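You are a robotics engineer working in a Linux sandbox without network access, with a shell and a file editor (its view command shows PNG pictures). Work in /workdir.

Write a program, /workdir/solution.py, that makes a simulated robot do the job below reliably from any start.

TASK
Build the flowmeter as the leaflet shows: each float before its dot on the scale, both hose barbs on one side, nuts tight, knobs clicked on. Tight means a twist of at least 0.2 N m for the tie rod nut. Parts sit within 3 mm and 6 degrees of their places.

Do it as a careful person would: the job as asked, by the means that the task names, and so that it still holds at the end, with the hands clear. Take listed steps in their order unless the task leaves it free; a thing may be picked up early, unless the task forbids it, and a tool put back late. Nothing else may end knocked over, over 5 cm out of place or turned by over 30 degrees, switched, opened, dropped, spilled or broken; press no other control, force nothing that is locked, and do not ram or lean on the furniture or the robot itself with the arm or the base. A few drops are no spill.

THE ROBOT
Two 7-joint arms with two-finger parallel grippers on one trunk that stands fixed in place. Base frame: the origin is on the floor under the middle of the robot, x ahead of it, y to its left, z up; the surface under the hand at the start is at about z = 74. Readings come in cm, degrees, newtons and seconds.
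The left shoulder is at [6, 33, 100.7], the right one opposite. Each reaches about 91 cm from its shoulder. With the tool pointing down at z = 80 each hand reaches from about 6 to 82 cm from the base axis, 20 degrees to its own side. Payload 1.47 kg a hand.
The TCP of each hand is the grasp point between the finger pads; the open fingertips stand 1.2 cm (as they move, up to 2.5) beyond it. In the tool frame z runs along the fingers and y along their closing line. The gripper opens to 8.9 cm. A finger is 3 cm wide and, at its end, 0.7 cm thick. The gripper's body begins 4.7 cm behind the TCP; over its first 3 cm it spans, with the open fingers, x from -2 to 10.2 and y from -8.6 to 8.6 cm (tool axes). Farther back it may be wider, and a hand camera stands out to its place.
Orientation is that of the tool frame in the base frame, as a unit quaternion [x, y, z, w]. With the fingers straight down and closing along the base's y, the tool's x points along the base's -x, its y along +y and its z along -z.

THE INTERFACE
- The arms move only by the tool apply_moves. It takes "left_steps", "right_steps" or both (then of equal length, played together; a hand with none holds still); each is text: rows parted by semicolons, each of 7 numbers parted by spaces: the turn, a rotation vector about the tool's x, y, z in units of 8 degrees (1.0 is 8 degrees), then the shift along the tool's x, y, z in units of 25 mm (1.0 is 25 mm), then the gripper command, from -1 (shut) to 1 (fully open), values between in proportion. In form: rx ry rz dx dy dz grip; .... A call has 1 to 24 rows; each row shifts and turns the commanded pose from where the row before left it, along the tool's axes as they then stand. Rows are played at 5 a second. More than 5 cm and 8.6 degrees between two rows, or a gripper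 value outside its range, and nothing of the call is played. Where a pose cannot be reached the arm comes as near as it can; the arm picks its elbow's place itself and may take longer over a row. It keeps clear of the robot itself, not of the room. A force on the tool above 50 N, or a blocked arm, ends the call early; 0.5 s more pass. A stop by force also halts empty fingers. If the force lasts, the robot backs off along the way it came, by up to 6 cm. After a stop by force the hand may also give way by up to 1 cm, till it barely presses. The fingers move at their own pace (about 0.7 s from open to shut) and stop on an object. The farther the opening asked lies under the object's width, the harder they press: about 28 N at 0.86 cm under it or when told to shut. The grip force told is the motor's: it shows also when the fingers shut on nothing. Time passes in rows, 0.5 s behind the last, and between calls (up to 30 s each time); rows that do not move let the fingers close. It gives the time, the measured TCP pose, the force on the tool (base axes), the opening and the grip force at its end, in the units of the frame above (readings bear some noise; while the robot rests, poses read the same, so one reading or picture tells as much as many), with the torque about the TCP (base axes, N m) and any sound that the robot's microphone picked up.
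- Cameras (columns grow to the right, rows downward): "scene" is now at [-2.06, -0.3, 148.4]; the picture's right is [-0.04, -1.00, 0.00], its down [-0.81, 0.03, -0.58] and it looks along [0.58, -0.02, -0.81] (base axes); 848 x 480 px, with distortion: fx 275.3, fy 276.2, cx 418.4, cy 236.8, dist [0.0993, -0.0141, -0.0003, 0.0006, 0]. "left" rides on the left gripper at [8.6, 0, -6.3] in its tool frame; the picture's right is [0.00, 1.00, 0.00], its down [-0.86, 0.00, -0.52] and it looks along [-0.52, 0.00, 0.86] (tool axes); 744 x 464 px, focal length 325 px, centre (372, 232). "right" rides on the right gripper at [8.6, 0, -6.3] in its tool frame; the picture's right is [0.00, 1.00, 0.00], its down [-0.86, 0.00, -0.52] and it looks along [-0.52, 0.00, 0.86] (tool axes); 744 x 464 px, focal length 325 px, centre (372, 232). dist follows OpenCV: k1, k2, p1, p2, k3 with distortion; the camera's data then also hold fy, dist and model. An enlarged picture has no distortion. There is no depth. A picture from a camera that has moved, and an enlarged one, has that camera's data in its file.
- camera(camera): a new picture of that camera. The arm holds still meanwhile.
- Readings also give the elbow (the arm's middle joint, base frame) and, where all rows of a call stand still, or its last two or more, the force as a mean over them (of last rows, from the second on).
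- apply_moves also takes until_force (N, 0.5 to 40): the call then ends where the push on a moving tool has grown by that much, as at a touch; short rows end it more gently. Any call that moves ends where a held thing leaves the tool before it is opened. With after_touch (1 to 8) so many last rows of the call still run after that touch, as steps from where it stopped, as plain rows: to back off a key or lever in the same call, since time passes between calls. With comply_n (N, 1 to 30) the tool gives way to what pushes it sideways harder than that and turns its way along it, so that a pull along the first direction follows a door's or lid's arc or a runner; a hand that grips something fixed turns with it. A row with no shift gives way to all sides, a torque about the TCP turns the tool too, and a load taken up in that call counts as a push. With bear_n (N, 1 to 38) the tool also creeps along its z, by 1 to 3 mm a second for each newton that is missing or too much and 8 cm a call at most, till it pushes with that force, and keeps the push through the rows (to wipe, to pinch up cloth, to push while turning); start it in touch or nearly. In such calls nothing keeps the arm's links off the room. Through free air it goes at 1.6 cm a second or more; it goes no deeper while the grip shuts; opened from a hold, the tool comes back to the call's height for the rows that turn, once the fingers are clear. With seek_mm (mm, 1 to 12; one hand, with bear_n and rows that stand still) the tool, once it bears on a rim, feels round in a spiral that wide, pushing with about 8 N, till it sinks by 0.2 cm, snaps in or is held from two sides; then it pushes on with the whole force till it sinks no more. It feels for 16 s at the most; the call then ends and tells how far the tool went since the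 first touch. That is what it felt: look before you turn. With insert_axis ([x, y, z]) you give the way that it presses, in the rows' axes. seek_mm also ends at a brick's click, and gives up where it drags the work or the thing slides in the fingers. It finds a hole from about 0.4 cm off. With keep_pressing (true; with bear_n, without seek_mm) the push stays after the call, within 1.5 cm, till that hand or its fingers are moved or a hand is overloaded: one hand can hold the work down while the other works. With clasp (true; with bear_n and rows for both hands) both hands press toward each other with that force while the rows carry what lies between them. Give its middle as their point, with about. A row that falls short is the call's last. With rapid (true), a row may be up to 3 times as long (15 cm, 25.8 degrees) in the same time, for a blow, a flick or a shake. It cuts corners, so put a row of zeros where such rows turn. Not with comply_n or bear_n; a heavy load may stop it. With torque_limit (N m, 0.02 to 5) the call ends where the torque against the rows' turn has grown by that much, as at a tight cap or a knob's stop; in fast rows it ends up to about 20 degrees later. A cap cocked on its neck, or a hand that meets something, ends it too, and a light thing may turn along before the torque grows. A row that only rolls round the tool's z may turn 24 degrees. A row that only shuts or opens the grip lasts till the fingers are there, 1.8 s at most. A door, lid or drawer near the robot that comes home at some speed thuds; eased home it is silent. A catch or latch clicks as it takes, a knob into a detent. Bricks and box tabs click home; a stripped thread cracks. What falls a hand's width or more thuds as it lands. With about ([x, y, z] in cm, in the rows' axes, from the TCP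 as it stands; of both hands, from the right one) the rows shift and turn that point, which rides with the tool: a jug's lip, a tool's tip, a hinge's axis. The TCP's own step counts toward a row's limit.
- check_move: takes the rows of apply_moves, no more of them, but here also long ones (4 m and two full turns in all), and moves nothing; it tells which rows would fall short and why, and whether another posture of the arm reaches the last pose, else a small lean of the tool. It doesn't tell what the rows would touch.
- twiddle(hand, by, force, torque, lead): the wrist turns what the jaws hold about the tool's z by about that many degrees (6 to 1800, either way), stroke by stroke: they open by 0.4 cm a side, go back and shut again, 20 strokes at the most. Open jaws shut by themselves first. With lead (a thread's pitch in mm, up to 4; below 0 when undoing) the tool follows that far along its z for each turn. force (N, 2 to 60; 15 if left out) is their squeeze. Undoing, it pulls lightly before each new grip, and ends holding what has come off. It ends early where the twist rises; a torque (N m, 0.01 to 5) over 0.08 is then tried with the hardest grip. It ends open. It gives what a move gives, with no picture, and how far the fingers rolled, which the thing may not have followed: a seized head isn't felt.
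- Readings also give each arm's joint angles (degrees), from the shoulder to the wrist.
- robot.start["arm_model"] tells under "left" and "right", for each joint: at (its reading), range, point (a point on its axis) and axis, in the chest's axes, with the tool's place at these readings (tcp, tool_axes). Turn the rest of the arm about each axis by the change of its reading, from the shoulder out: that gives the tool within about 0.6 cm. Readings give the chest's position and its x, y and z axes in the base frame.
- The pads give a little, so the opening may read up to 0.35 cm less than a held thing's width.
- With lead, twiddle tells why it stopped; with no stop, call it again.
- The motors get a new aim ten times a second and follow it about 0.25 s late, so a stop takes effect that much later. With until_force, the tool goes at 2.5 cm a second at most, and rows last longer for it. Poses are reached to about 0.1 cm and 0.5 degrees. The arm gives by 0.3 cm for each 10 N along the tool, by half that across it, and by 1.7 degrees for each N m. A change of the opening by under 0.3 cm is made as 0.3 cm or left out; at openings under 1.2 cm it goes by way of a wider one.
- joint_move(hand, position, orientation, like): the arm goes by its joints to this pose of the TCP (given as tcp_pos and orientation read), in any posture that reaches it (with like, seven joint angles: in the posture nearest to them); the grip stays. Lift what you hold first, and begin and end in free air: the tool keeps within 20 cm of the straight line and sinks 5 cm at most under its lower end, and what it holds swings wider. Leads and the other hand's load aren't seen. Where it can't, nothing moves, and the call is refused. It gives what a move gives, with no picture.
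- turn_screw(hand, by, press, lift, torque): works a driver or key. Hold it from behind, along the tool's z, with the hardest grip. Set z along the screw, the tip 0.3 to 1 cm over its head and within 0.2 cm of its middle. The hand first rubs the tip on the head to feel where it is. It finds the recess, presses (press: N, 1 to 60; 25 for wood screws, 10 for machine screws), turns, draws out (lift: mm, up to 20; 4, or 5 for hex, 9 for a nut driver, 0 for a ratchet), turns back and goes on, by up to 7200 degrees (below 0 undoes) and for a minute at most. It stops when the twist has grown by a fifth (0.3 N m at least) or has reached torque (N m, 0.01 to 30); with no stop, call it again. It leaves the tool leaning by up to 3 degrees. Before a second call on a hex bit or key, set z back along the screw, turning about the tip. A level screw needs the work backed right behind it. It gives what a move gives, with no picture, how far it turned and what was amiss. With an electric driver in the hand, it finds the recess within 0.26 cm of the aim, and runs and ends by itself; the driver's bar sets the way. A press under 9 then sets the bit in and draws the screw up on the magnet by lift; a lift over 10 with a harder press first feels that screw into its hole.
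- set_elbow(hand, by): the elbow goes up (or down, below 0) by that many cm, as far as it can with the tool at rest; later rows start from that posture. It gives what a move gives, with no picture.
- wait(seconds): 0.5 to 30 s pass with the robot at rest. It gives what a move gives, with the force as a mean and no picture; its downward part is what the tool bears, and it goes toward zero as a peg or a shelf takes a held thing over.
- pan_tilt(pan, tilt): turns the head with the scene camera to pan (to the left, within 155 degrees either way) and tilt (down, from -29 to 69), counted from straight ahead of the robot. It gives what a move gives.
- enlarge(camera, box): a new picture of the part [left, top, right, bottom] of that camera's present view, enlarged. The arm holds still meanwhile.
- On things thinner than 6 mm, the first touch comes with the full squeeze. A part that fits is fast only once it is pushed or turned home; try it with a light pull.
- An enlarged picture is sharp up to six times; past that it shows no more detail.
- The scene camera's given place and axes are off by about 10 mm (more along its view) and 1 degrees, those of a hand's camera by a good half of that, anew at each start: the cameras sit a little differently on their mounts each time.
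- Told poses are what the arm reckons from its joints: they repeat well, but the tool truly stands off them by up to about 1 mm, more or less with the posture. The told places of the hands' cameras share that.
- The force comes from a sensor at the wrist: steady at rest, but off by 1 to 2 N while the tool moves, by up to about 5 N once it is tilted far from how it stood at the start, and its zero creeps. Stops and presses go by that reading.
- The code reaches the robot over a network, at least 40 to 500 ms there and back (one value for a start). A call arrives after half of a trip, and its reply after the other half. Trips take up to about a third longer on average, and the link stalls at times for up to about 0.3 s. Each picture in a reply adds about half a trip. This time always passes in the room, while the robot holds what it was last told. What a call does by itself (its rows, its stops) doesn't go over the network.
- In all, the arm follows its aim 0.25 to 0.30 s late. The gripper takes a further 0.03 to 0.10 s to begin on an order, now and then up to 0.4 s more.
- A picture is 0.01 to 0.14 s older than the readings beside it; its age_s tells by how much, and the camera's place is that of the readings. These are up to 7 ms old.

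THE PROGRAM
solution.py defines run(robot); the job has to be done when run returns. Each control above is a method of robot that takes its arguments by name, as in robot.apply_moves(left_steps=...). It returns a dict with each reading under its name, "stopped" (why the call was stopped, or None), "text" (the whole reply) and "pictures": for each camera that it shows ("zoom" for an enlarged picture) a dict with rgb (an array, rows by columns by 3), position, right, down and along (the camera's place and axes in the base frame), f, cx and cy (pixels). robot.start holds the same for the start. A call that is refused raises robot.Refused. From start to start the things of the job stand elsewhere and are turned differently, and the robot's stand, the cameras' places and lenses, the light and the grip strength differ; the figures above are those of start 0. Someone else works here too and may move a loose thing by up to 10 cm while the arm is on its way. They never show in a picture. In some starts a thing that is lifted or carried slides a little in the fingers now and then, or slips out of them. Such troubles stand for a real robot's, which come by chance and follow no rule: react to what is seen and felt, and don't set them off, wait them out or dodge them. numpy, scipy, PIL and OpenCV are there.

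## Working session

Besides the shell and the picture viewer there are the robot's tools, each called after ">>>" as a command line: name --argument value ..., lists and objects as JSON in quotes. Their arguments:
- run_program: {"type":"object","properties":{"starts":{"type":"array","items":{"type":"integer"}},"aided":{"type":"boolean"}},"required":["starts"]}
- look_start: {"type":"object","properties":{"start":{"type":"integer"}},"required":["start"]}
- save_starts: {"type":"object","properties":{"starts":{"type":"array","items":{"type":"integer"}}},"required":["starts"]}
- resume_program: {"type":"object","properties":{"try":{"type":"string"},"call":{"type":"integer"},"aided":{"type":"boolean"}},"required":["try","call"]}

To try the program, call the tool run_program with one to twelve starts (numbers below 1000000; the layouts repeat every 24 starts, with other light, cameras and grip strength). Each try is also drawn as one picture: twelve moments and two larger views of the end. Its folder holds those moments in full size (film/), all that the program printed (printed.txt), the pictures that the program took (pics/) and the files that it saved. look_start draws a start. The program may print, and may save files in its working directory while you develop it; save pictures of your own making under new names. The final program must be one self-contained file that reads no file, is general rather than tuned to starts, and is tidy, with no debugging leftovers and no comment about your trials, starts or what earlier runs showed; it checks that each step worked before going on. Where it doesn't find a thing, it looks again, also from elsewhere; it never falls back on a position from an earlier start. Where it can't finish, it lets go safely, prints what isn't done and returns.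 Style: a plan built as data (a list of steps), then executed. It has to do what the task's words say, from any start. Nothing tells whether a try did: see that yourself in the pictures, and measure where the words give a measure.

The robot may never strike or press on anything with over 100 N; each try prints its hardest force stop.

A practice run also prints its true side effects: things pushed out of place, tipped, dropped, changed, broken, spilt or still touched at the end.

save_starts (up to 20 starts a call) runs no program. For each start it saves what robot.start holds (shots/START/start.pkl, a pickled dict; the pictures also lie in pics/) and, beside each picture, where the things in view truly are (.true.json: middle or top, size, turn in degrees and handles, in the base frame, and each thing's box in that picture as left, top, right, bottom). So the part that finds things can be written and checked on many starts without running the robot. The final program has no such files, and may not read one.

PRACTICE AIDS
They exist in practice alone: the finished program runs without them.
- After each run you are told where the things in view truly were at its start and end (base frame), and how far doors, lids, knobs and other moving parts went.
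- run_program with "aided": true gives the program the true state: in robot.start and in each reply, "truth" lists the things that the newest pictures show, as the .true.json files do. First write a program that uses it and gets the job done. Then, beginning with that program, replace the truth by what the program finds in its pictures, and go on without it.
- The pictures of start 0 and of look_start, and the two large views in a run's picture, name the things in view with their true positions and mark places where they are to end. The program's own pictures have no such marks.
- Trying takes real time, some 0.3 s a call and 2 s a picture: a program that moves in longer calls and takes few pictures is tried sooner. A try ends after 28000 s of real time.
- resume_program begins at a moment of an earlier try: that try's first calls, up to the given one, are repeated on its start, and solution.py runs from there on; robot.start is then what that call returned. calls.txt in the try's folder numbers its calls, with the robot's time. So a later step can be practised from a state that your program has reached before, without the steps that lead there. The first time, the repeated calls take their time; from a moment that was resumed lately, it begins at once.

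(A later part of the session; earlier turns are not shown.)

```bash
cd /workdir && cat src/08_cell.py src/09_skills.py src/10_plan.py
```

```text
# ---------------------------------------------------------------- moving about, and looking for things

STOCK = {BASE: 1, LEAFLET: 1, CUP: 3, TUBE: 3, STOP: 3, GUARD: 1, SCALE: 1, BLOCK: 1, NUT: 2, KNOB: 3,
         **{kind: 1 for kind in FLOATS.values()}}
HIGH = TABLE + 32


class Cell:
    """The two arms at the bench. One of them works while the other is parked."""

    def __init__(self, robot):
        self.link = Link(robot)
        self.arms = [Arm(self.link, side) for side in ("left", "right")]
        self.bench = Bench()
        self.ahead = robot.start["head pan, tilt"][0]

    def travel(self, arm, goal, opening):
        """Takes a hand to a pose by a free way, once the other one is parked."""
        for other in self.arms:
            if other is not arm:
                self.park(other)
        arm.parked = False
        self.move_over(arm, goal, opening)

    def move_over(self, arm, goal, opening):
        space = Space(self.bench, self.arms)
        distance, angle = apart(arm.aim, goal)
        widest = max(opening, arm.opening, key=lambda width: width) if not arm.load else arm.load.kind.width
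        if distance < 2.5 and angle < 9 and space.under_way(goal, widest, arm.load) > 0.3:
            arm.opening = opening
            arm.follow([goal], step=1.5)
            return
        arm.raise_elbow()
        up, across, down = plan_route(space, arm, goal, widest)
        arm.opening = opening
        arm.follow(up, across, down)

    def park(self, arm):
        if not arm.parked:
            bearing = self.ahead + 80 * np.sign(arm.chain.shoulder[1])
            spot = flat(*arm.chain.shoulder[:2], HIGH, bearing) @ shift(42) @ turn(X, 180)
            self.move_over(arm, spot, arm.opening)
            arm.parked = True

    def viewpoints(self, arm):
        """Poses over the table from which the hand's camera looks down."""
        poses = np.array([flat(*arm.chain.shoulder[:2], height, bearing) @ shift(reach) @ turn(Y, -lean) @ turn(X, 180)
                          for bearing, reach, lean, height in grid(range(-120, 121, 15), (28, 40, 52, 64), (10, 40),
                                                                   [HIGH])])
        poses = poses[self.bench.inland(poses[:, :3, 3] + 22 * unit(poses[:, :3, 0] * (1, 1, 0))) > 0]
        return poses[arm.chain.solve(poses)[1] < 1.5] if len(poses) else poses

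    def survey(self, done, near=None, views=(), limit=7):
        """Looks at the table from one place after another, most of all near a point, until done() holds."""
        views, cells = list(views), GROUND.reshape(*GROUND_SHAPE, 3)[::4, ::4].reshape(-1, 3)
        for count in range(limit + 1):
            if views:
                self.bench.update(views)
            if done() or count == limit:
                break
            reach = np.min([np.linalg.norm((cells - arm.chain.shoulder)[:, :2], axis=1) for arm in self.arms], axis=0)
            worth = (reach < 88) * np.clip(1 + self.bench.inland(cells) / 12, 0, 1)
            if near is not None:
                worth *= 0.01 + np.exp(-0.5 * (np.linalg.norm((cells - near)[:, :2], axis=1) / 12) ** 2)
            for view in views:
                seen = view.lookup(view.colours, cells) * (view.scale(cells) > 5)
                worth *= np.select([seen == TAN, seen > 0], [0.05, 0.5], 1)
            options = []
            for arm in self.arms:
                clear = ~arm.camera_at(np.eye(4)).silhouette([(fingers(1.5), np.eye(4))], 10)
                for pose in self.viewpoints(arm):
                    camera = arm.camera_at(pose)
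                    gain = worth @ (camera.lookup(clear, cells) * np.clip(camera.scale(cells) - 5, 0, 3))
                    fresh = all(np.linalg.norm(camera.eye - view.eye) > 9 for view in views)
                    options.append((gain * fresh * (1 - 0.2 * arm.parked), arm, pose))
            _, arm, pose = max(options, key=lambda option: option[0], default=(0, None, None))
            if arm is None:
                raise Setback("the table is not in sight")
            self.travel(arm, pose, 1.5)
            views.append(arm.look())
        return done()

    def stocked(self):
        return all(len(self.bench.loose(kind)) >= count for kind, count in STOCK.items())

    def need(self, kind, near=None):
        """The loose things of a kind, searched for if none is known."""
        if not self.bench.loose(kind) and not self.survey(lambda: bool(self.bench.loose(kind)), near):
            raise Setback(f"no {kind.name} is to be found")
        return self.bench.loose(kind)

    def refit(self, thing, views, doubt=FLAT_DOUBT):
        """Measures a large thing anew in close views. If they do not show it there, it counts as lost."""
        others = [other for other in self.bench.things if thing not in (other, other.on)
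                  and np.linalg.norm(other.middle - thing.middle) < 30]
        found = fit([view.behind(placed(others)) for view in views], self.bench.whole(thing), thing.pose, doubt,
                    (0, 0, 0.15, 0.25, 0.25, 0), tries=2)
        log("refit", thing.kind.name, found, inverse(thing.pose) @ found.pose)  # DEV
        if found.support < 0.45 or found.tested < 100:
            thing.lost = True
            raise Setback(f"the {thing.kind.name} is not where it was")
        self.bench.move(thing, found.pose)

    def inspect(self, arm, thing):
        """Measures a thing from above before it is taken."""
        if thing.kind.colour and not thing.on:
            view = arm.look(thing.middle, 11)
            seen = [(other, hull) for other, hull in self.bench.note_small(view)
                    if other.kind.colour == thing.kind.colour and np.linalg.norm(other.middle - thing.middle) < 4]
            thing, hull = min(seen, key=lambda pair: np.linalg.norm(pair[0].middle - thing.middle),
                              default=(thing, None))
            result = examine(view, thing, hull) if seen else None
            if not result:
                self.bench.things = [other for other in self.bench.things if other is not thing]
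                raise Setback(f"the {thing.kind.name} is not where it was")
            log("examine", result[0].name, result[1], result[1].pose)  # DEV
            thing.kind, thing.pose = result[0], result[1].pose
            return thing
        wide = arm.look()
        self.refit(thing.on or thing, [wide])
        if thing.on:
            others = placed(other for other in self.bench.things if other is not thing
                            and thing.on in (other, other.on))
            close = arm.look(carry(thing.pose, thing.kind.shape.high[2] * Z), 6 if thing.kind.round else 12)
            found = fit([wide.behind(others), close.behind(others)], thing.kind.shape, thing.pose,
                        (0.4, 0.3, 0, 0, 0, 0), (0, 0, 0.05, 1.5, 1, 0.5 * (not thing.kind.round)))
            log("inspect", thing.kind.name, found, inverse(thing.pose) @ found.pose)  # DEV
            if found.support < 0.35:
                self.bench.things.remove(thing)
                raise Setback(f"the {thing.kind.name} is not where it was")
            thing.pose = found.pose
        return thing


# ---------------------------------------------------------------- taking, placing and fastening

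SEARCH = np.vstack([circle(radius, 0, 1)[0][order] for radius, order in
                    ((0.13, [0, 6, 3, 9]), (0.24, [1, 7, 4, 10, 2, 8, 5, 11]))])


class Builder(Cell):
    """The skills that the plan's steps name. Each one checks its work and raises Setback if it has failed."""

    def __init__(self, robot):
        super().__init__(robot)
        self.shunned = []
        self.floats, self.watch = [], None

    # -- taking a thing

    def choose(self, things, goal):
        """The best transfer of one of the things to the goal; failing that, one that prepares for it."""
        direct = [plan_transfer(self.bench, self.arms, thing, goal, self.shunned) for thing in things]
        if any(direct):
            return min(filter(None, direct), key=lambda transfer: transfer.cost)
        for thing in things:
            detour = thing.kind.round and plan_detour(self.bench, self.arms, thing, goal, self.shunned)
            if detour:
                return detour
        raise Setback(f"there is no way to bring the {things[0].kind.name} to its place")

    def fetch(self, things, goal):
        """Takes one of the things for the goal, after a close look at it. Gives the transfer that it has begun."""
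        transfer, kind = self.choose(things, goal), things[0].kind
        for _ in range(4):
            arm, looked_from = transfer.arm, transfer.pick
            self.watch = transfer.thing.middle
            self.shunned.append(transfer.pick)
            self.travel(arm, shift(z=LOOK_HEIGHT) @ transfer.pick, kind.opening)
            thing = self.inspect(arm, transfer.thing)
            self.shunned.pop()
            if thing.kind is not kind:
                raise Setback(f"what seemed a {kind.name} is a {thing.kind.name}")
            transfer = self.choose([thing], goal)
            log("plan", transfer)  # DEV
            distance, angle = apart(looked_from, transfer.pick)
            if transfer.arm is arm and distance < 2.5 and angle < 17:
                self.shunned.append(transfer.pick)
                self.grasp(transfer)
                return transfer
        raise Setback(f"no hold on the {kind.name} is settled on")

    def grasp(self, transfer):
        arm, thing, kind = transfer.arm, transfer.thing, transfer.thing.kind
        arm.follow([shift(z=LOOK_HEIGHT - 1) @ transfer.pick], step=1.5)
        if arm.feel(transfer.pick, 6, 0.4):
            raise Setback(f"the fingers met something on their way down to the {kind.name}")
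        arm.settle(transfer.pick, inverse(transfer.pick)[:3] @ np.append(thing.middle, 1))
        arm.grip(0.0)
        log("grip", kind.name, arm.width, arm.read("gripper_force"), arm.read("force"))  # DEV
        if not arm.holds(kind):
            arm.grip(kind.opening)
            raise Setback(f"the fingers did not close on the {kind.name}")
        hold = inverse(arm.pose) @ transfer.pick @ transfer.hold
        hold[1, 3] = 0
        arm.load = Thing(kind, frame(hold[:3, 3], transfer.hold[:3, :3]))
        self.bench.things.remove(thing)
        arm.rise(kind.rise, step=0.6)
        self.check_load(arm)

    def check_load(self, arm):
        if not arm.holds(arm.load.kind):
            raise Setback(f"the {arm.load.kind.name} has slipped out of the fingers")

    # -- putting it down

    def measure_hold(self, arm, views):
        """Finds how the load sits in the fingers."""
        kind = arm.load.kind
        squash = np.diag([1, arm.width / (2 * CUP.shape.high[1]) if kind is CUP else 1, 1, 1])
        pose = arm.pose @ arm.load.pose @ squash
        pivot = frame(carry(arm.pose, (fingertip(kind.width) - 0.7) * Z), (arm.pose @ arm.load.pose)[:3, :3])
        found = fit(views, kind.shape, pose, (0.3, 0, 0.3, 0, 4, 0), (0, 0.05, 0, 0.7, 0, 0.3 * (not kind.round)), pivot)
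        log("hold", kind.name, found, inverse(pose) @ found.pose)  # DEV
        if found.support < 0.4:
            found = fit(views, kind.shape, pose, (1, 0, 1.2, 0, 20, 0), (0, 0.05, 0, 0.7, 0, 0), pivot, tries=5)
            log("hold again", kind.name, found, inverse(pose) @ found.pose)  # DEV
        if found.support < 0.35:
            raise Setback(f"the {kind.name} does not show in the fingers")
        arm.load.pose = inverse(arm.pose) @ found.pose @ inverse(squash)

    def bring(self, transfer, aside=0.0):
        """Carries the load to just above its goal and looks at both. Gives the views, and the load's pose to be."""
        arm, kind, target = transfer.arm, transfer.thing.kind, transfer.place @ transfer.hold
        self.shunned.append(transfer.place)
        sideways = aside * target[:3, 1] * np.sign(target[:3, 1] @ (arm.chain.shoulder - target[:3, 3]))
        self.travel(arm, shift(*sideways, ) @ shift(z=transfer.goal.hover) @ transfer.place, arm.opening)
        self.check_load(arm)
        near_end = 0 if kind.round else (kind.shape.high[0] - 1) * np.sign(arm.load.pose[0, 0])
        tip = carry(arm.pose @ arm.load.pose, near_end * X)
        views = [arm.look(), arm.look(tip - 0.8 * Z - sideways / 2, 6.5 + aside)]
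        self.measure_hold(arm, views)
        return [view.behind([(kind.shape, arm.pose @ arm.load.pose)]) for view in views], target

    def let_go(self, arm, height, **where):
        """Opens the fingers and lifts them clear. Gives the thing as it is thought to stand."""
        kind = arm.load.kind
        thing = Thing(kind, arm.pose @ arm.load.pose, **where)
        arm.load = None
        self.bench.things.append(thing)
        arm.grip(kind.release)
        arm.rise(height, step=0.6)
        return thing

    def set_down(self, transfer):
        """Ends a transfer on the table."""
        arm, kind = transfer.arm, transfer.thing.kind
        _, target = self.bring(transfer)
        tool = target @ inverse(arm.load.pose)
        arm.follow([shift(z=0.6) @ tool], step=1.5)
        arm.feel(shift(z=-0.3) @ tool, 2.5, 0.08)
        log("set down", kind.name, (arm.pose @ arm.load.pose - target)[:3, 3])  # DEV
        self.let_go(arm, LOOK_HEIGHT - 1)

    def insert(self, arm, seat, target):
        """Feels the load down into its seat, giving way to whatever it lands on."""
        tip, kind = arm.load.pose[:3, 3], seat.kind
        entry = seat.mouth - seat.place[2] - seat.drop
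        tool, offset, trials = target @ inverse(arm.load.pose), np.zeros(3), iter(SEARCH)
        for _ in range(12):
            arm.settle(shift(*offset) @ shift(z=entry + 0.4) @ tool, tip)
            force, moment = arm.wrench()
            log("insert from", carry(arm.pose, tip) - target[:3, 3], force)  # DEV
            for _ in range(4):
                short = carry(arm.pose, tip)[2] - target[2, 3] + (0.3 if seat.firm else 0)
                touched = arm.feel(shift(z=-short) @ arm.aim, 4, 0.12)
                error = carry(arm.pose, tip) - target[:3, 3]
                log("  felt", touched, error, arm.read("force") - force, 100 * arm.read("moment") - moment)  # DEV
                self.check_load(arm)
                if error[2] < seat.slack:
                    return
                push, twist = np.subtract(arm.wrench(), (force, moment))
                log("  wrench", push, twist)  # DEV
                if np.linalg.norm(push[:2]) < 1.0 and error[2] > entry - 0.25:
                    break
                offset = offset + 0.07 * unit(push * (1, 1, 0))
                arm.play([shift(*0.07 * unit(push * (1, 1, 0))) @ arm.aim])
            twist = twist - np.cross(arm.pose[:3, :3] @ tip, push)
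            lever = np.cross(Z, twist) @ target[:3, 0] / max(push[2], 1.5)
            if kind in (SCALE, GUARD) and abs(lever) > 2.5:
                offset = offset - 0.13 * np.sign(lever) * target[:3, 0]
            else:
                offset = target[:3, :3] @ next(trials)
        raise Setback(f"the {kind.name} does not go in")

    def place(self, seat):
        """Fetches a part and puts it into its seat. Gives the arm and the part."""
        for _ in range(5):
            base, = self.need(BASE, self.watch)
            goal = seat_goal(seat, base.pose)
            transfer = self.fetch(self.need(seat.kind, self.watch), goal)
            if transfer.goal is goal:
                break
            self.set_down(transfer)
        else:
            raise Setback(f"the {seat.kind.name} does not come to stand as it should")
        arm, was = transfer.arm, base.pose
        self.watch = base.middle
        views, target = self.bring(transfer, aside=4.0 * (seat.kind is BLOCK))
        self.refit(base, views)
        target = base.pose @ inverse(was) @ target
        if seat.into in (CUP, TUBE):
            target = frame(self.mouth_offset(base, seat, views[1])) @ target
        arm.follow([shift(z=goal.hover) @ target @ inverse(arm.load.pose)], step=1.5)
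        self.insert(arm, seat, target)
        return arm, target

    def part_at(self, base, kind, seat):
        return next(thing for thing in self.bench.riders(base)
                    if thing.kind is kind and thing.seat and thing.seat.place[0] == seat.place[0])

    def mouth_offset(self, base, seat, view):
        """How far the mouth of the cup or tube at a seat is off the seat's axis."""
        taker = self.part_at(base, seat.into, seat)
        others = placed(thing for thing in self.bench.things if base in (thing, thing.on) and thing is not taker)
        found = fit([view.behind(others)], taker.kind.shape, taker.pose, (0.3, 0.3, 0, 0, 0, 0))
        log("mouth", taker.kind.name, found, inverse(taker.pose) @ found.pose)  # DEV
        if found.support < 0.35:
            raise Setback(f"the {taker.kind.name} does not show in its place")
        return (carry(found.pose, taker.kind.shape.high[2] * Z) - carry(base.pose, (*seat.place[:2], seat.mouth))) \
            * (1, 1, 0)

    def verify(self, arm, thing, seat):
        """Checks in a picture that a part sits in its seat, and books it as built in."""
        base, kind = self.bench.one(BASE), thing.kind
        seated = frame(carry(base.pose, seat.place), thing.pose[:3, :3] if kind.round else base.pose[:3, :3])
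        if kind.round:
            seated = base.pose @ shift(*seat.place) @ turn(Z, heading_of(base.pose[:3, :3].T @ thing.pose[:3, 0]))
        others = placed(other for other in self.bench.things if base in (other, other.on) and other is not thing)
        top = carry(seated, kind.shape.high[2] * Z)
        view = (arm.look(top, 7) if kind.round else arm.look()).behind(others)
        found = fit([view], kind.shape, seated, (0, 0, 0.9, 0, 0, 0), (0.06, 0.06, 0, 1.5, 1.5, 0.5 * (not kind.round)),
                    pivot=seated)
        distance, angle = apart(seated, found.pose)
        log("verify", kind.name, found, inverse(seated) @ found.pose)  # DEV
        thing.on, thing.pose = base, seated
        thing.seat = seat
        return found.support > 0.35 and distance < 0.3 and angle < 5

    def install(self, seat):
        arm, _ = self.place(seat)
        thing = self.let_go(arm, 3.0)
        if not self.verify(arm, thing, seat):
            log("NOT VERIFIED")  # DEV

    def screw_on(self, seat):
        arm, target = self.place(seat)
        log("nut hold", arm.load.pose[:3, 3])  # DEV
        for _ in range(6):
            reply = self.link.call("twiddle", hand=arm.side, by=1440, force=20, torque=0.3, lead=1.25)
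            arm.aim, arm.opening = arm.pose, arm.width
            log("twiddle", reply["stopped"], extra(reply), (arm.pose @ arm.load.pose - target)[:3, 3])  # DEV
            if reply["stopped"] or "twist" in reply["text"]:
                break
        thing = self.let_go(arm, 3.0)
        if not self.verify(arm, thing, seat):
            log("NOT VERIFIED")  # DEV

    def click_on(self, seat):
        arm, target = self.place(seat)
        thing = self.let_go(arm, 2.5)
        arm.grip(0.0)
        top = carry(target, KNOB.shape.high[2] * Z)
        press = frame(top, arm.aim[:3, :3]) @ shift(z=-fingertip(0))
        arm.follow([shift(z=0.7) @ press], step=1.0)
        touched = arm.feel(shift(z=-3) @ press, 32, 0.15)
        log("press", touched, extra(self.link.readings), arm.pose[:3, 3] - press[:3, 3], arm.read("force"))  # DEV
        arm.follow([shift(z=2.5) @ press], step=1.0)
        arm.grip(KNOB.release)
        if not self.verify(arm, thing, seat):
            log("NOT VERIFIED")  # DEV

    # -- before and after

    def look_round(self):
        """Calibrates the hands' cameras and finds the things of the job."""
        views = [arm.calibrate() for arm in self.arms]
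        self.survey(self.stocked, views=views)
        self.need(BASE)

    def stand_back(self):
        for arm in self.arms:
            self.park(arm)


# ---------------------------------------------------------------- the plan

@dataclass
class Step:
    name: str
    skill: callable
    seat: Seat = None


PLAN = [
    Step("look round", Builder.look_round),
    *(Step(f"seal cup {n}", Builder.install, Seat(CUP, (x, 0, FLOOR), DECK, DECK, drop=0.35, firm=False))
      for n, x in enumerate(COLUMNS, 1)),
    *(Step(f"flow tube {n}", Builder.install, Seat(TUBE, (x, 0, 2.6), 4.5, 4.5, into=CUP))
      for n, x in enumerate(COLUMNS, 1)),
    *(Step(f"float {n}", Builder.install, Seat(kind, (x, 0, 5.2), 13.1, 13.1, 1.15, TUBE, 7.3, 50, firm=False))
      for n, (kind, x) in enumerate(zip(FLOATS.values(), COLUMNS), 1)),
    *(Step(f"float stop {n}", Builder.install, Seat(STOP, (x, 0, 12.4), 13.1, 13.1, 1.15, TUBE))
      for n, x in enumerate(COLUMNS, 1)),
    Step("tube guard", Builder.install, Seat(GUARD, (0, -SLOT, FLOOR), DECK, DECK)),
    Step("scale plate", Builder.install, Seat(SCALE, (0, SLOT, FLOOR), DECK, DECK)),
    Step("valve block", Builder.install, Seat(BLOCK, (0, 0, SHOULDER), ROD_TOP, SHOULDER)),
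    *(Step(f"nut {n}", Builder.screw_on, Seat(NUT, (x, 0, 15.7), ROD_TOP, ROD_TOP, drop=0.7, lean=1))
      for n, x in enumerate(RODS, 1)),
    *(Step(f"knob {n}", Builder.click_on, Seat(KNOB, (x, 0, 16.2), 17.1, 16.5, into=BLOCK, drop=0.3, lean=25))
      for n, x in enumerate(COLUMNS, 1)),
    Step("stand back", Builder.stand_back),
]


def run(robot):
    builder = Builder(robot)
    steps = begin(builder, PLAN)  # DEV
    for step in steps:
        for attempt in range(3):
            try:
                mark(builder, step)  # DEV
                step.skill(builder, *[step.seat] * bool(step.seat))
                builder.shunned = []
                break
            except Setback as setback:
                print(f"{step.name}: {setback}")
                if any(arm.load for arm in builder.arms):
                    return
        else:
            return
```

```bash
cd /workdir && cat build.py dev/hooks.py dev/common.py dev/fake.py dev/t3.py dev/ed.py dev/show.py; ls; ls tries 2>/dev/null | tail -30
```

```text
"""build.py [final] [first=STEP] [last=STEP] [skip=a,b] [from=RUNDIR]"""
import glob,sys,pickle,base64,zlib,re
o=dict(a.split('=') if '=' in a else (a,1) for a in sys.argv[1:])
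s=''.join(open(f).read() for f in sorted(glob.glob('/workdir/src/[0-9]*.py')))
if 'final' in o:
    s=s.replace("    steps = begin(builder, PLAN)  # DEV\n","").replace("for step in steps:","for step in PLAN:").replace("enumerate(steps)","enumerate(PLAN)")
    s=''.join(l for l in s.splitlines(True) if not l.rstrip().endswith('# DEV'))
else:
    res=None
    if 'from' in o:
        d=pickle.load(open(glob.glob('/workdir/runs/'+o['from']+'*/rec.pkl')[0],'rb'))['states'][o['first']]; res=base64.b64encode(zlib.compress(pickle.dumps(d))).decode(); print('resume at call',d['calls'])
    s+=open('/workdir/dev/hooks.py').read()+'RESUME, FIRST, LAST, SKIP = %r, %r, %r, %r\n'%(res,o.get('first'),o.get('last'),[k for k in o.get('skip','').split(',') if k])
open('/workdir/solution.py','w').write(s); compile(s,'s','exec'); print(len(s.splitlines()),'lines')


# DEV hooks
import pickle, base64, zlib, time
np.set_printoptions(precision=2, suppress=True, linewidth=200)
_B = [None]; _REC = []
def extra(reply):
    return [l[:200] for l in reply['text'].split('\n') if l and not l.startswith(('left', 'right', 'time_s', 'chest', 'head pan'))]
def _fmt(a):
    if isinstance(a, Fit): return 'sup %.2f/%d' % (a.support, a.tested)
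    if isinstance(a, Transfer): return '%s %s cost %.1f lean %.0f/%.0f pick %s hdg %.0f/%.0f hold %s to %s' % (a.arm.side, a.thing.kind.name, a.cost, lean_of(a.pick), lean_of(a.place), a.pick[:3, 3], heading_of(a.pick[:3, 0]), heading_of(a.place[:3, 0]), a.hold[:3, 3], a.place[:3, 3])
    if isinstance(a, np.ndarray) and a.shape == (4, 4): return '%s rot %s' % (a[:3, 3], rotation_vector(a).round(1))
    return str(a)
def log(*a):
    b = _B[0]
    print('   [%d %.0fs]' % (len(_REC), b.link.readings['time_s']) if b else '', *map(_fmt, a))
_KINDS = {k.name: k for k in SMALL + LARGE + [TUBE, SCALE, GUARD]}
def _dump(b):
    T = b.bench.things; seats = [s.seat for s in PLAN]
    ix = lambda t: next((k for k, o in enumerate(T) if o is t), None)
    return dict(calls=len(_REC), things=[(t.kind.name, t.pose, ix(t.on), next((k for k, s in enumerate(seats) if s is t.seat), None) if t.seat else None, t.lost) for t in T],
                bare=np.packbits(b.bench.bare), rim=b.bench.rim, floats=[k.name for k in b.floats], ahead=b.ahead,
                arms=[dict(aim=a.aim, opening=a.opening, parked=a.parked, mount=a.mount, table=a.table, lens=a.lens) for a in b.arms])
def _load(b, d):
    T = [Thing(_KINDS[n], p, None, None if s is None else PLAN[s].seat, l) for n, p, o, s, l in d['things']]
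    for t, e in zip(T, d['things']): t.on = None if e[2] is None else T[e[2]]
    b.bench.things = T; b.bench.bare = np.unpackbits(d['bare'])[:len(GROUND)] > 0; b.bench.rim = d['rim']; b.floats = [_KINDS[n] for n in d['floats']]; b.ahead = d['ahead']; b.watch = None
    for a, e in zip(b.arms, d['arms']): a.__dict__.update(e)
_STATES = {}
def mark(b, step):
    if step.name not in _STATES:
        _STATES[step.name] = _dump(b)
        print('== %s  call %d  t %.0f' % (step.name, len(_REC), b.link.readings['time_s']))
_call = Link.call
def _rec_call(self, control, **kw):
    r = _call(self, control, **kw)
    e = {k: v for k, v in r.items() if k not in ('pictures', 'arm_model')}
    e['pictures'] = {c: {**{k: v for k, v in p.items() if k != 'rgb'}, 'sum': int(np.asarray(p['rgb'], np.int64).sum())} for c, p in r.get('pictures', {}).items()}
    _REC.append(dict(control=control, kw=kw, reply=e, aims=[a.aim for a in _B[0].arms], mounts=[a.mount for a in _B[0].arms]))
    x = [l for l in extra(r) if control in ('apply_moves', 'set_elbow', 'joint_move') and 'until' not in l]
    if x and (r['stopped'] is None or 'until_force' not in kw or any('heard' in l for l in x)): log('  robot:', r['stopped'], x)
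    return r
Link.call = _rec_call
def begin(b, plan):
    _B[0] = b
    if RESUME:
        d = pickle.loads(zlib.decompress(base64.b64decode(RESUME))); _load(b, d)
    names = [s.name for s in plan]
    return [s for s in plan[names.index(FIRST) if FIRST else 0:names.index(LAST) + 1 if LAST else None] if not any(s.name.startswith(k) for k in SKIP)]
_run = run
def run(robot):
    t = time.process_time()
    try:
        _run(robot)
    finally:
        b = _B[0]; _STATES['end'] = _dump(b)
        print('END t %.0f cpu %.0f calls %d' % (b.link.readings['time_s'], time.process_time() - t, len(_REC)))
        start = {k: v for k, v in robot.start.items() if k != 'pictures'}
        pickle.dump(dict(start=start, calls=_REC, states=_STATES, opts=(RESUME, FIRST, LAST, SKIP)), open('rec.pkl', 'wb'))
import sys,pickle,glob,json,time,os
sys.path.insert(0,'/workdir')
from mont import mont
for f in sorted(glob.glob('/workdir/src/[0-9]*.py')):
    exec(compile(open(f).read(),f,'exec'))
exec(compile(open('/workdir/dev/hooks.py').read(),'/workdir/dev/hooks.py','exec')); RESUME=FIRST=LAST=None; SKIP=[]
np.set_printoptions(precision=3,suppress=True,linewidth=160)
def draw(view,items,col=(255,0,255),im=None):
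    im=view.picture.rgb.copy() if im is None else im
    for shape,pose in items:
        _,px,n=view.outline(shape,pose,spacing=4)
        for u in px: cv2.circle(im,(int(round(u[0]*16)),int(round(u[1]*16))),10,col,-1,cv2.LINE_AA,4)
    return im
PAL=np.zeros((256,3),np.uint8)
for c,v in ((TAN,(190,160,120)),(GREY,(120,120,130)),(DARK,(30,30,30)),(WHITE,(255,255,255)),(GREEN,(0,200,0)),(BLUE,(0,60,255)),(RED,(255,0,0)),(GOLD,(255,220,0))): PAL[c]=v
PAL[0]=(120,0,120)
def toolpose(st,h): return frame(st[h+'_tcp_pos'],Rotation.from_quat(st[h+'_orientation']).as_matrix())
def shot(n): return pickle.load(open(f'/workdir/shots/{n}/start.pkl','rb'))
def truth(n):
    t=json.load(open(f'/workdir/shots/{n}/pics/000_scene.true.json')); return t['things'] if isinstance(t,dict) else t
def geofit(items,G,x,sp,fixed=(),reaches=(8,6,4,3,3,2.5,2,2),gs=.15):
    """items(x) -> [(view, shapefn, pose)]"""
    keys=[k for k in G if k not in fixed]; nx=len(x); x=np.array(x,float)
    from scipy.spatial import cKDTree
    for reach in reaches:
        M=[]
        for v,sf,p in items(x):
            s=sf(G);eye=carry(inverse(p),v.eye); step=max(5/v.scale(carry(p,s.middle)),s.radius/100)
            pts,px,n=v.outline(s,p); off,cl=v.nearest_edges(px,n,reach)
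            idx=cKDTree(s.edges(eye,step)[0]).query(pts)[1]
            M.append((eye,step,idx,n,(px*n).sum(1)+off,cl,pts))
        def res(x,g=None):
            return np.concatenate([(v.project(carry(p,pts if g is None else sf(g).edges(e,st)[0][idx]))*n).sum(1)-fo for (v,sf,p),(e,st,idx,n,fo,cl,pts) in zip(items(x),M)])
        r=res(x); J=np.column_stack([(res(x+1e-4*e)-r)/1e-4 for e in np.eye(nx)]+[(res(x,{**G,k:G[k]+1e-7})-r)/1e-7 for k in keys]); cl=np.concatenate([m[5] for m in M]); d=np.zeros(J.shape[1])
        P=np.r_[np.array(sp,float)**-2,np.ones(len(keys))/gs**2]
        for _ in range(8):
            W=J.T*cl/(1+((r+J@d)/(.3*reach))**2)**2/4; d=-np.linalg.solve(W@J+np.diag(P),W@r+P*np.r_[x,np.zeros(len(keys))])
        x=x+d[:nx]; G={**G,**{k:G[k]+e for k,e in zip(keys,d[nx:])}}
    print({k:round(float(v),3) for k,v in G.items()},'med',np.median(abs(r)))
    return G,x
class Run:
    def __init__(s,pre):
        s.dir=sorted(glob.glob('/workdir/runs/'+pre+'*/rec.pkl'))[0][:-8]; s.r=pickle.load(open(s.dir+'/rec.pkl','rb')); s.calls=s.r['calls']; s.states=s.r['states']
        files=[f for f in sorted(glob.glob(s.dir+'/pics/*.png')) if not os.path.basename(f).startswith('000_')]
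        s.files={}; k=0
        for i,c in enumerate(s.calls,1):
            if c['control'] in('camera','enlarge'): s.files[i]=files[k] if k<len(files) else None; k+=1
    def last(s,i,key):
        for c in s.calls[:i][::-1]:
            if key in c['reply']: return c['reply'][key]
        return s.r['start'][key]
    def data(s,i):
        c=s.calls[i-1]; p=dict(list(c['reply']['pictures'].values())[0]); p['rgb']=cv2.imread(s.files[i])[...,::-1]
        if int(p['rgb'].astype(np.int64).sum())!=p['sum']: print('picture differs',i,s.files[i])
        return p
    def tool(s,i,side): return frame(s.last(i,side+'_tcp_pos'),Rotation.from_quat(s.last(i,side+'_orientation')).as_matrix())
    def view(s,i):
        side=s.calls[i-1]['kw']['camera']; a=s.states['end']['arms'][side=='right']; tool=s.tool(i,side)
        v=View(Picture(s.data(i),a['table']),tool@a['mount'],[(fingers(round(s.last(i,side+'_width'),2)),tool)]); v.tool=tool; return v
    def bench(s,name='end'):
        class B: pass
        b=B(); b.bench=Bench(); b.arms=[]; _load(b,s.states[name]); return b.bench
def save(name,ims,cols=2,w=744): mont([np.ascontiguousarray(i) for i in ims],f'/workdir/tmp/{name}.png',cols,w)
exec(open('/workdir/dev/common.py').read())
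KINDS={k.name:k for k in SMALL+LARGE}
class FakeArm:
    def __init__(s,S,h):
        s.side=h; s.chain=Chain(S['arm_model'][h],frame(S['chest position'],np.array(S['chest axes']).T)); s.posture=np.array([0,10,0,100,0,80,0.]); s.aim=s.chain.forward(s.posture[None])[0][0]; s.parked=True; s.load=None
def layout(n):
    L,rim=pickle.load(open('/workdir/tmp/benches.pkl','rb'))[n]; B=Bench(); B.rim=rim; B.bare=B.inland(GROUND)>0
    for name,p in L:
        k=KINDS[name]; t=Thing(k,p)
        if k.colour and any(o.kind.colour and np.linalg.norm(o.middle-t.middle)<2 for o in B.things): continue
        B.things+=[t]+[Thing(h,p@q,t) for h,q in k.holds]
    S=shot(n); return B,[FakeArm(S,h) for h in('left','right')]
def plot(B,arms,extra=(),title=''):
    s=4; im=np.full((100*s,150*s,3),255,np.uint8); P=lambda p:np.round(np.stack([(75-p[...,1])*s,(90-p[...,0])*s],-1)).astype(np.int32)
    for u in P(GROUND[B.inland(GROUND)>0]): cv2.circle(im,tuple(map(int,u)),2,(235,225,200),-1)
    for a in arms:
        for r in(62,66): cv2.circle(im,tuple(map(int,P(a.chain.shoulder))),r*s,(200,200,255),1)
        cv2.circle(im,tuple(map(int,P(a.chain.shoulder))),10*s,(100,100,100),1)
    for t in B.things:
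        col=tuple(map(int,PAL[t.kind.colour])) if t.kind.colour not in(0,WHITE) else (120,120,120)
        for h in t.kind.shape.hulls: cv2.polylines(im,[cv2.convexHull(P(carry(t.pose,h)))],True,col,1,cv2.LINE_AA)
    for sh,p,col in extra:
        for h in sh.hulls: cv2.polylines(im,[cv2.convexHull(P(carry(p,h)))],True,col,1,cv2.LINE_AA)
    cv2.putText(im,title,(5,40),0,.7,(0,0,0),1); return im
exec(open('/workdir/dev/fake.py').read())
def seats():
    return ([Seat(CUP,(x,0,FLOOR),DECK,DECK,drop=.35,firm=False) for x in COLUMNS]+[Seat(TUBE,(x,0,2.6),4.5,4.5,into=CUP) for x in COLUMNS]
     +[Seat(k,(x,0,5.2),13.1,13.1,1.15,TUBE,7.3,50) for k,x in zip(FLOATS.values(),COLUMNS)]+[Seat(STOP,(x,0,12.4),13.1,13.1,1.15,TUBE) for x in COLUMNS]
     +[Seat(GUARD,(0,-SLOT,FLOOR),DECK,DECK),Seat(SCALE,(0,SLOT,FLOOR),DECK,DECK),Seat(BLOCK,(0,0,SHOULDER),ROD_TOP,13.3)]
     +[Seat(NUT,(x,0,15.7),ROD_TOP,16.5,drop=.7,lean=1) for x in RODS]+[Seat(KNOB,(x,0,16.2),17.1,16.5,into=BLOCK,drop=.3,lean=25) for x in COLUMNS])
for n in map(int,sys.argv[1:]):
    B,arms=layout(n); base=B.one(BASE); out=[]; t0=time.time()
    for s in seats():
        g=seat_goal(s,base.pose); c=B.loose(s.kind)
        if not c: out.append(s.kind.name[:4]+':missing'); B.things.append(Thing(s.kind,base.pose@shift(*s.place),base,s)); continue
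        ps=[p for p in(plan_transfer(B,arms,t,g) for t in c) if p]; tag=''
        if ps: p=min(ps,key=lambda p:p.cost); th=p.thing
        else:
            th=c[0]; p=None
            for k in range(3 if s.kind.colour else 0):
                d=plan_detour(B,arms,th,g)
                if not d: break
                tag+='[%s %.0f/%.0f %.1f]'%(d.arm.side[0],lean_of(d.pick),lean_of(d.place),d.cost); th.pose=d.place@d.hold; p=plan_transfer(B,arms,th,g)
                if p: break
        if p:
            a=p.arm; a.aim=shift(z=s.kind.rise)@p.pick; a.posture=a.chain.solve(a.aim)[0][0]; a.load=Thing(s.kind,p.hold)
            try: r=plan_route(Space(B,arms,[th]),a,shift(z=g.hover)@p.place,s.kind.width); rt='h%.0f'%r[0][0][2,3]
            except Setback: rt='NOROUTE'
            a.load=None
        out.append(s.kind.name.split()[-1][:4]+':'+tag+('%s %.0f/%.0f %.1f %s'%(p.arm.side[0],lean_of(p.pick),lean_of(p.place),p.cost,rt) if p else 'FAIL'))
        th.pose=base.pose@shift(*s.place); th.on=base; th.seat=s
    print(n,base.pose[:2,3].round(),round(heading_of(base.pose[:3,0])),'%.0fs'%(time.time()-t0),' | '.join(out),flush=True)
def sub(f,a,b,n=1):
    f='/workdir/src/'+[x for x in __import__('os').listdir('/workdir/src') if x.startswith(f)][0] if len(f)==2 else f
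    s=open(f).read(); assert s.count(a)>=1,(f,a); assert n==0 or s.count(a)==1,('many',f,a); open(f,'w').write(s.replace(a,b))
import sys,pickle,glob,numpy as np
np.set_printoptions(precision=2,suppress=True,linewidth=200)
from scipy.spatial.transform import Rotation
r=pickle.load(open(glob.glob('/workdir/runs/'+sys.argv[1]+'*/rec.pkl')[0],'rb')); side=sys.argv[2]; a,b=int(sys.argv[3]),int(sys.argv[4])
for i in range(a,b+1):
    c=r['calls'][i-1]; p=c['reply']; kw={k:(v if 'steps' not in k else '%d rows'%(v.count(';')+1)) for k,v in c['kw'].items()}
    aim=c['aims'][side=='right']
    if side+'_tcp_pos' not in p: print(i,c['control']); continue
    R=Rotation.from_quat(p[side+'_orientation']).as_matrix()
    print(i,'%.1f'%p['time_s'],c['control'],kw,'pos',np.array(p[side+'_tcp_pos']),'err',np.array(p[side+'_tcp_pos'])-aim[:3,3],Rotation.from_matrix(R@aim[:3,:3].T).as_rotvec(degrees=True),'F',p[side+'_force'],p.get(side+'_mean force',''),'M',p[side+'_moment'],'w',p[side+'_width'],p[side+'_gripper_force'],p['stopped'] or '',[l for l in p['text'].split('\n') if l and not l.startswith(('left','right','time_s','chest','head pan'))] if len(sys.argv)>5 else '')
build.py
dev
mont.py
old
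pics
runs
shots
solution.py
src
start0
tmp
```

```bash
cd /workdir; ls runs; cat dev/a3.py dev/mkbench.py
```

```text
003_start0
004_start1
004_start10
004_start15
004_start16
004_start17
004_start18
004_start2
004_start21
004_start23
004_start3
004_start4
004_start7
005_start0
006_start0
007_start3
008_start3
009_start3
010_start3
011_start3
012_start3
013_start1
013_start3
013_start5
013_start6
exec(open('/workdir/dev/fake.py').read())
ims=[]
for n in range(24):
    B,arms=layout(n); b=B.one(BASE); rods=carry(b.pose,grid(RODS,[0],[0])); d=[min(np.linalg.norm((r-a.chain.shoulder)[:2]) for a in arms) for r in rods]
    print(n,np.round(d),end='; ')
    if max(d)>63: ims.append(plot(B,arms,title='%d %s'%(n,np.round(d))))
save('m',ims,3,600)
exec(open('/workdir/dev/common.py').read())
cal=pickle.load(open('tmp/cal0.pkl','rb'))
out={}
for n in range(24):
    S=shot(n)
    vs=[View(Picture(S['pictures'][h]),toolpose(S,h)@cal[n,h],[(fingers(8.87),toolpose(S,h))]) for h in('left','right')]
    B=Bench(); B.update(vs); T=truth(n); L=[]
    for th in B.things:
        if th.kind in(LEAFLET,NUT,KNOB) or th.kind is STOP and sum(x['name']=='float stop' for x in T)<3: L.append((th.kind.name,th.pose))
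    tubes=np.array([x['centre'] for x in T if x['name']=='flow tube']); 
    r=B.one(RACK).pose; r=frame(np.r_[(tubes.mean(0)-6.5*r[:3,1])[:2],74],r[:3,:3]); L.append(('rack',r))
    g={x['name']:x for x in T}
    c=(np.array(g['scale plate']['centre'])+g['tube guard']['centre'])/2; L.append(('stand',flat(c[0],c[1],74,g['scale plate']['yaw'])))
    x=g['flowmeter base']; L.append(('base',flat(*x['centre'][:2],74,x['yaw'])@shift(-.5)))
    x=g['valve block']; L.append(('valve block',flat(*x['centre'][:2],74,x['yaw'])@shift(-1)))
    for x in T:
        k=[k for k in SMALL if k.name==x['name']]
        if k and k[0] not in (NUT,KNOB): L.append((x['name'],resting(k[0],90*round(x['tilt']/90),*x['centre'][:2],x['yaw'])))
    out[n]=(L,B.rim)
pickle.dump(out,open('tmp/benches.pkl','wb'))
```

```bash
cd /workdir && python dev/a3.py
```

```text
0 [53. 54.]; 1 [55. 52.]; 2 [56. 71.]; 3 [53. 55.]; 4 [68. 66.]; 5 [45. 50.]; 6 [51. 52.]; 7 [78. 65.]; 8 [62. 61.]; 9 [59. 65.]; 10 [59. 52.]; 11 [62. 58.]; 12 [66. 61.]; 13 [68. 52.]; 14 [62. 76.]; 15 [47. 39.]; 16 [49. 42.]; 17 [52. 44.]; 18 [58. 65.]; 19 [51. 48.]; 20 [55. 48.]; 21 [79. 78.]; 22 [63. 73.]; 23 [42. 57.]; 
```

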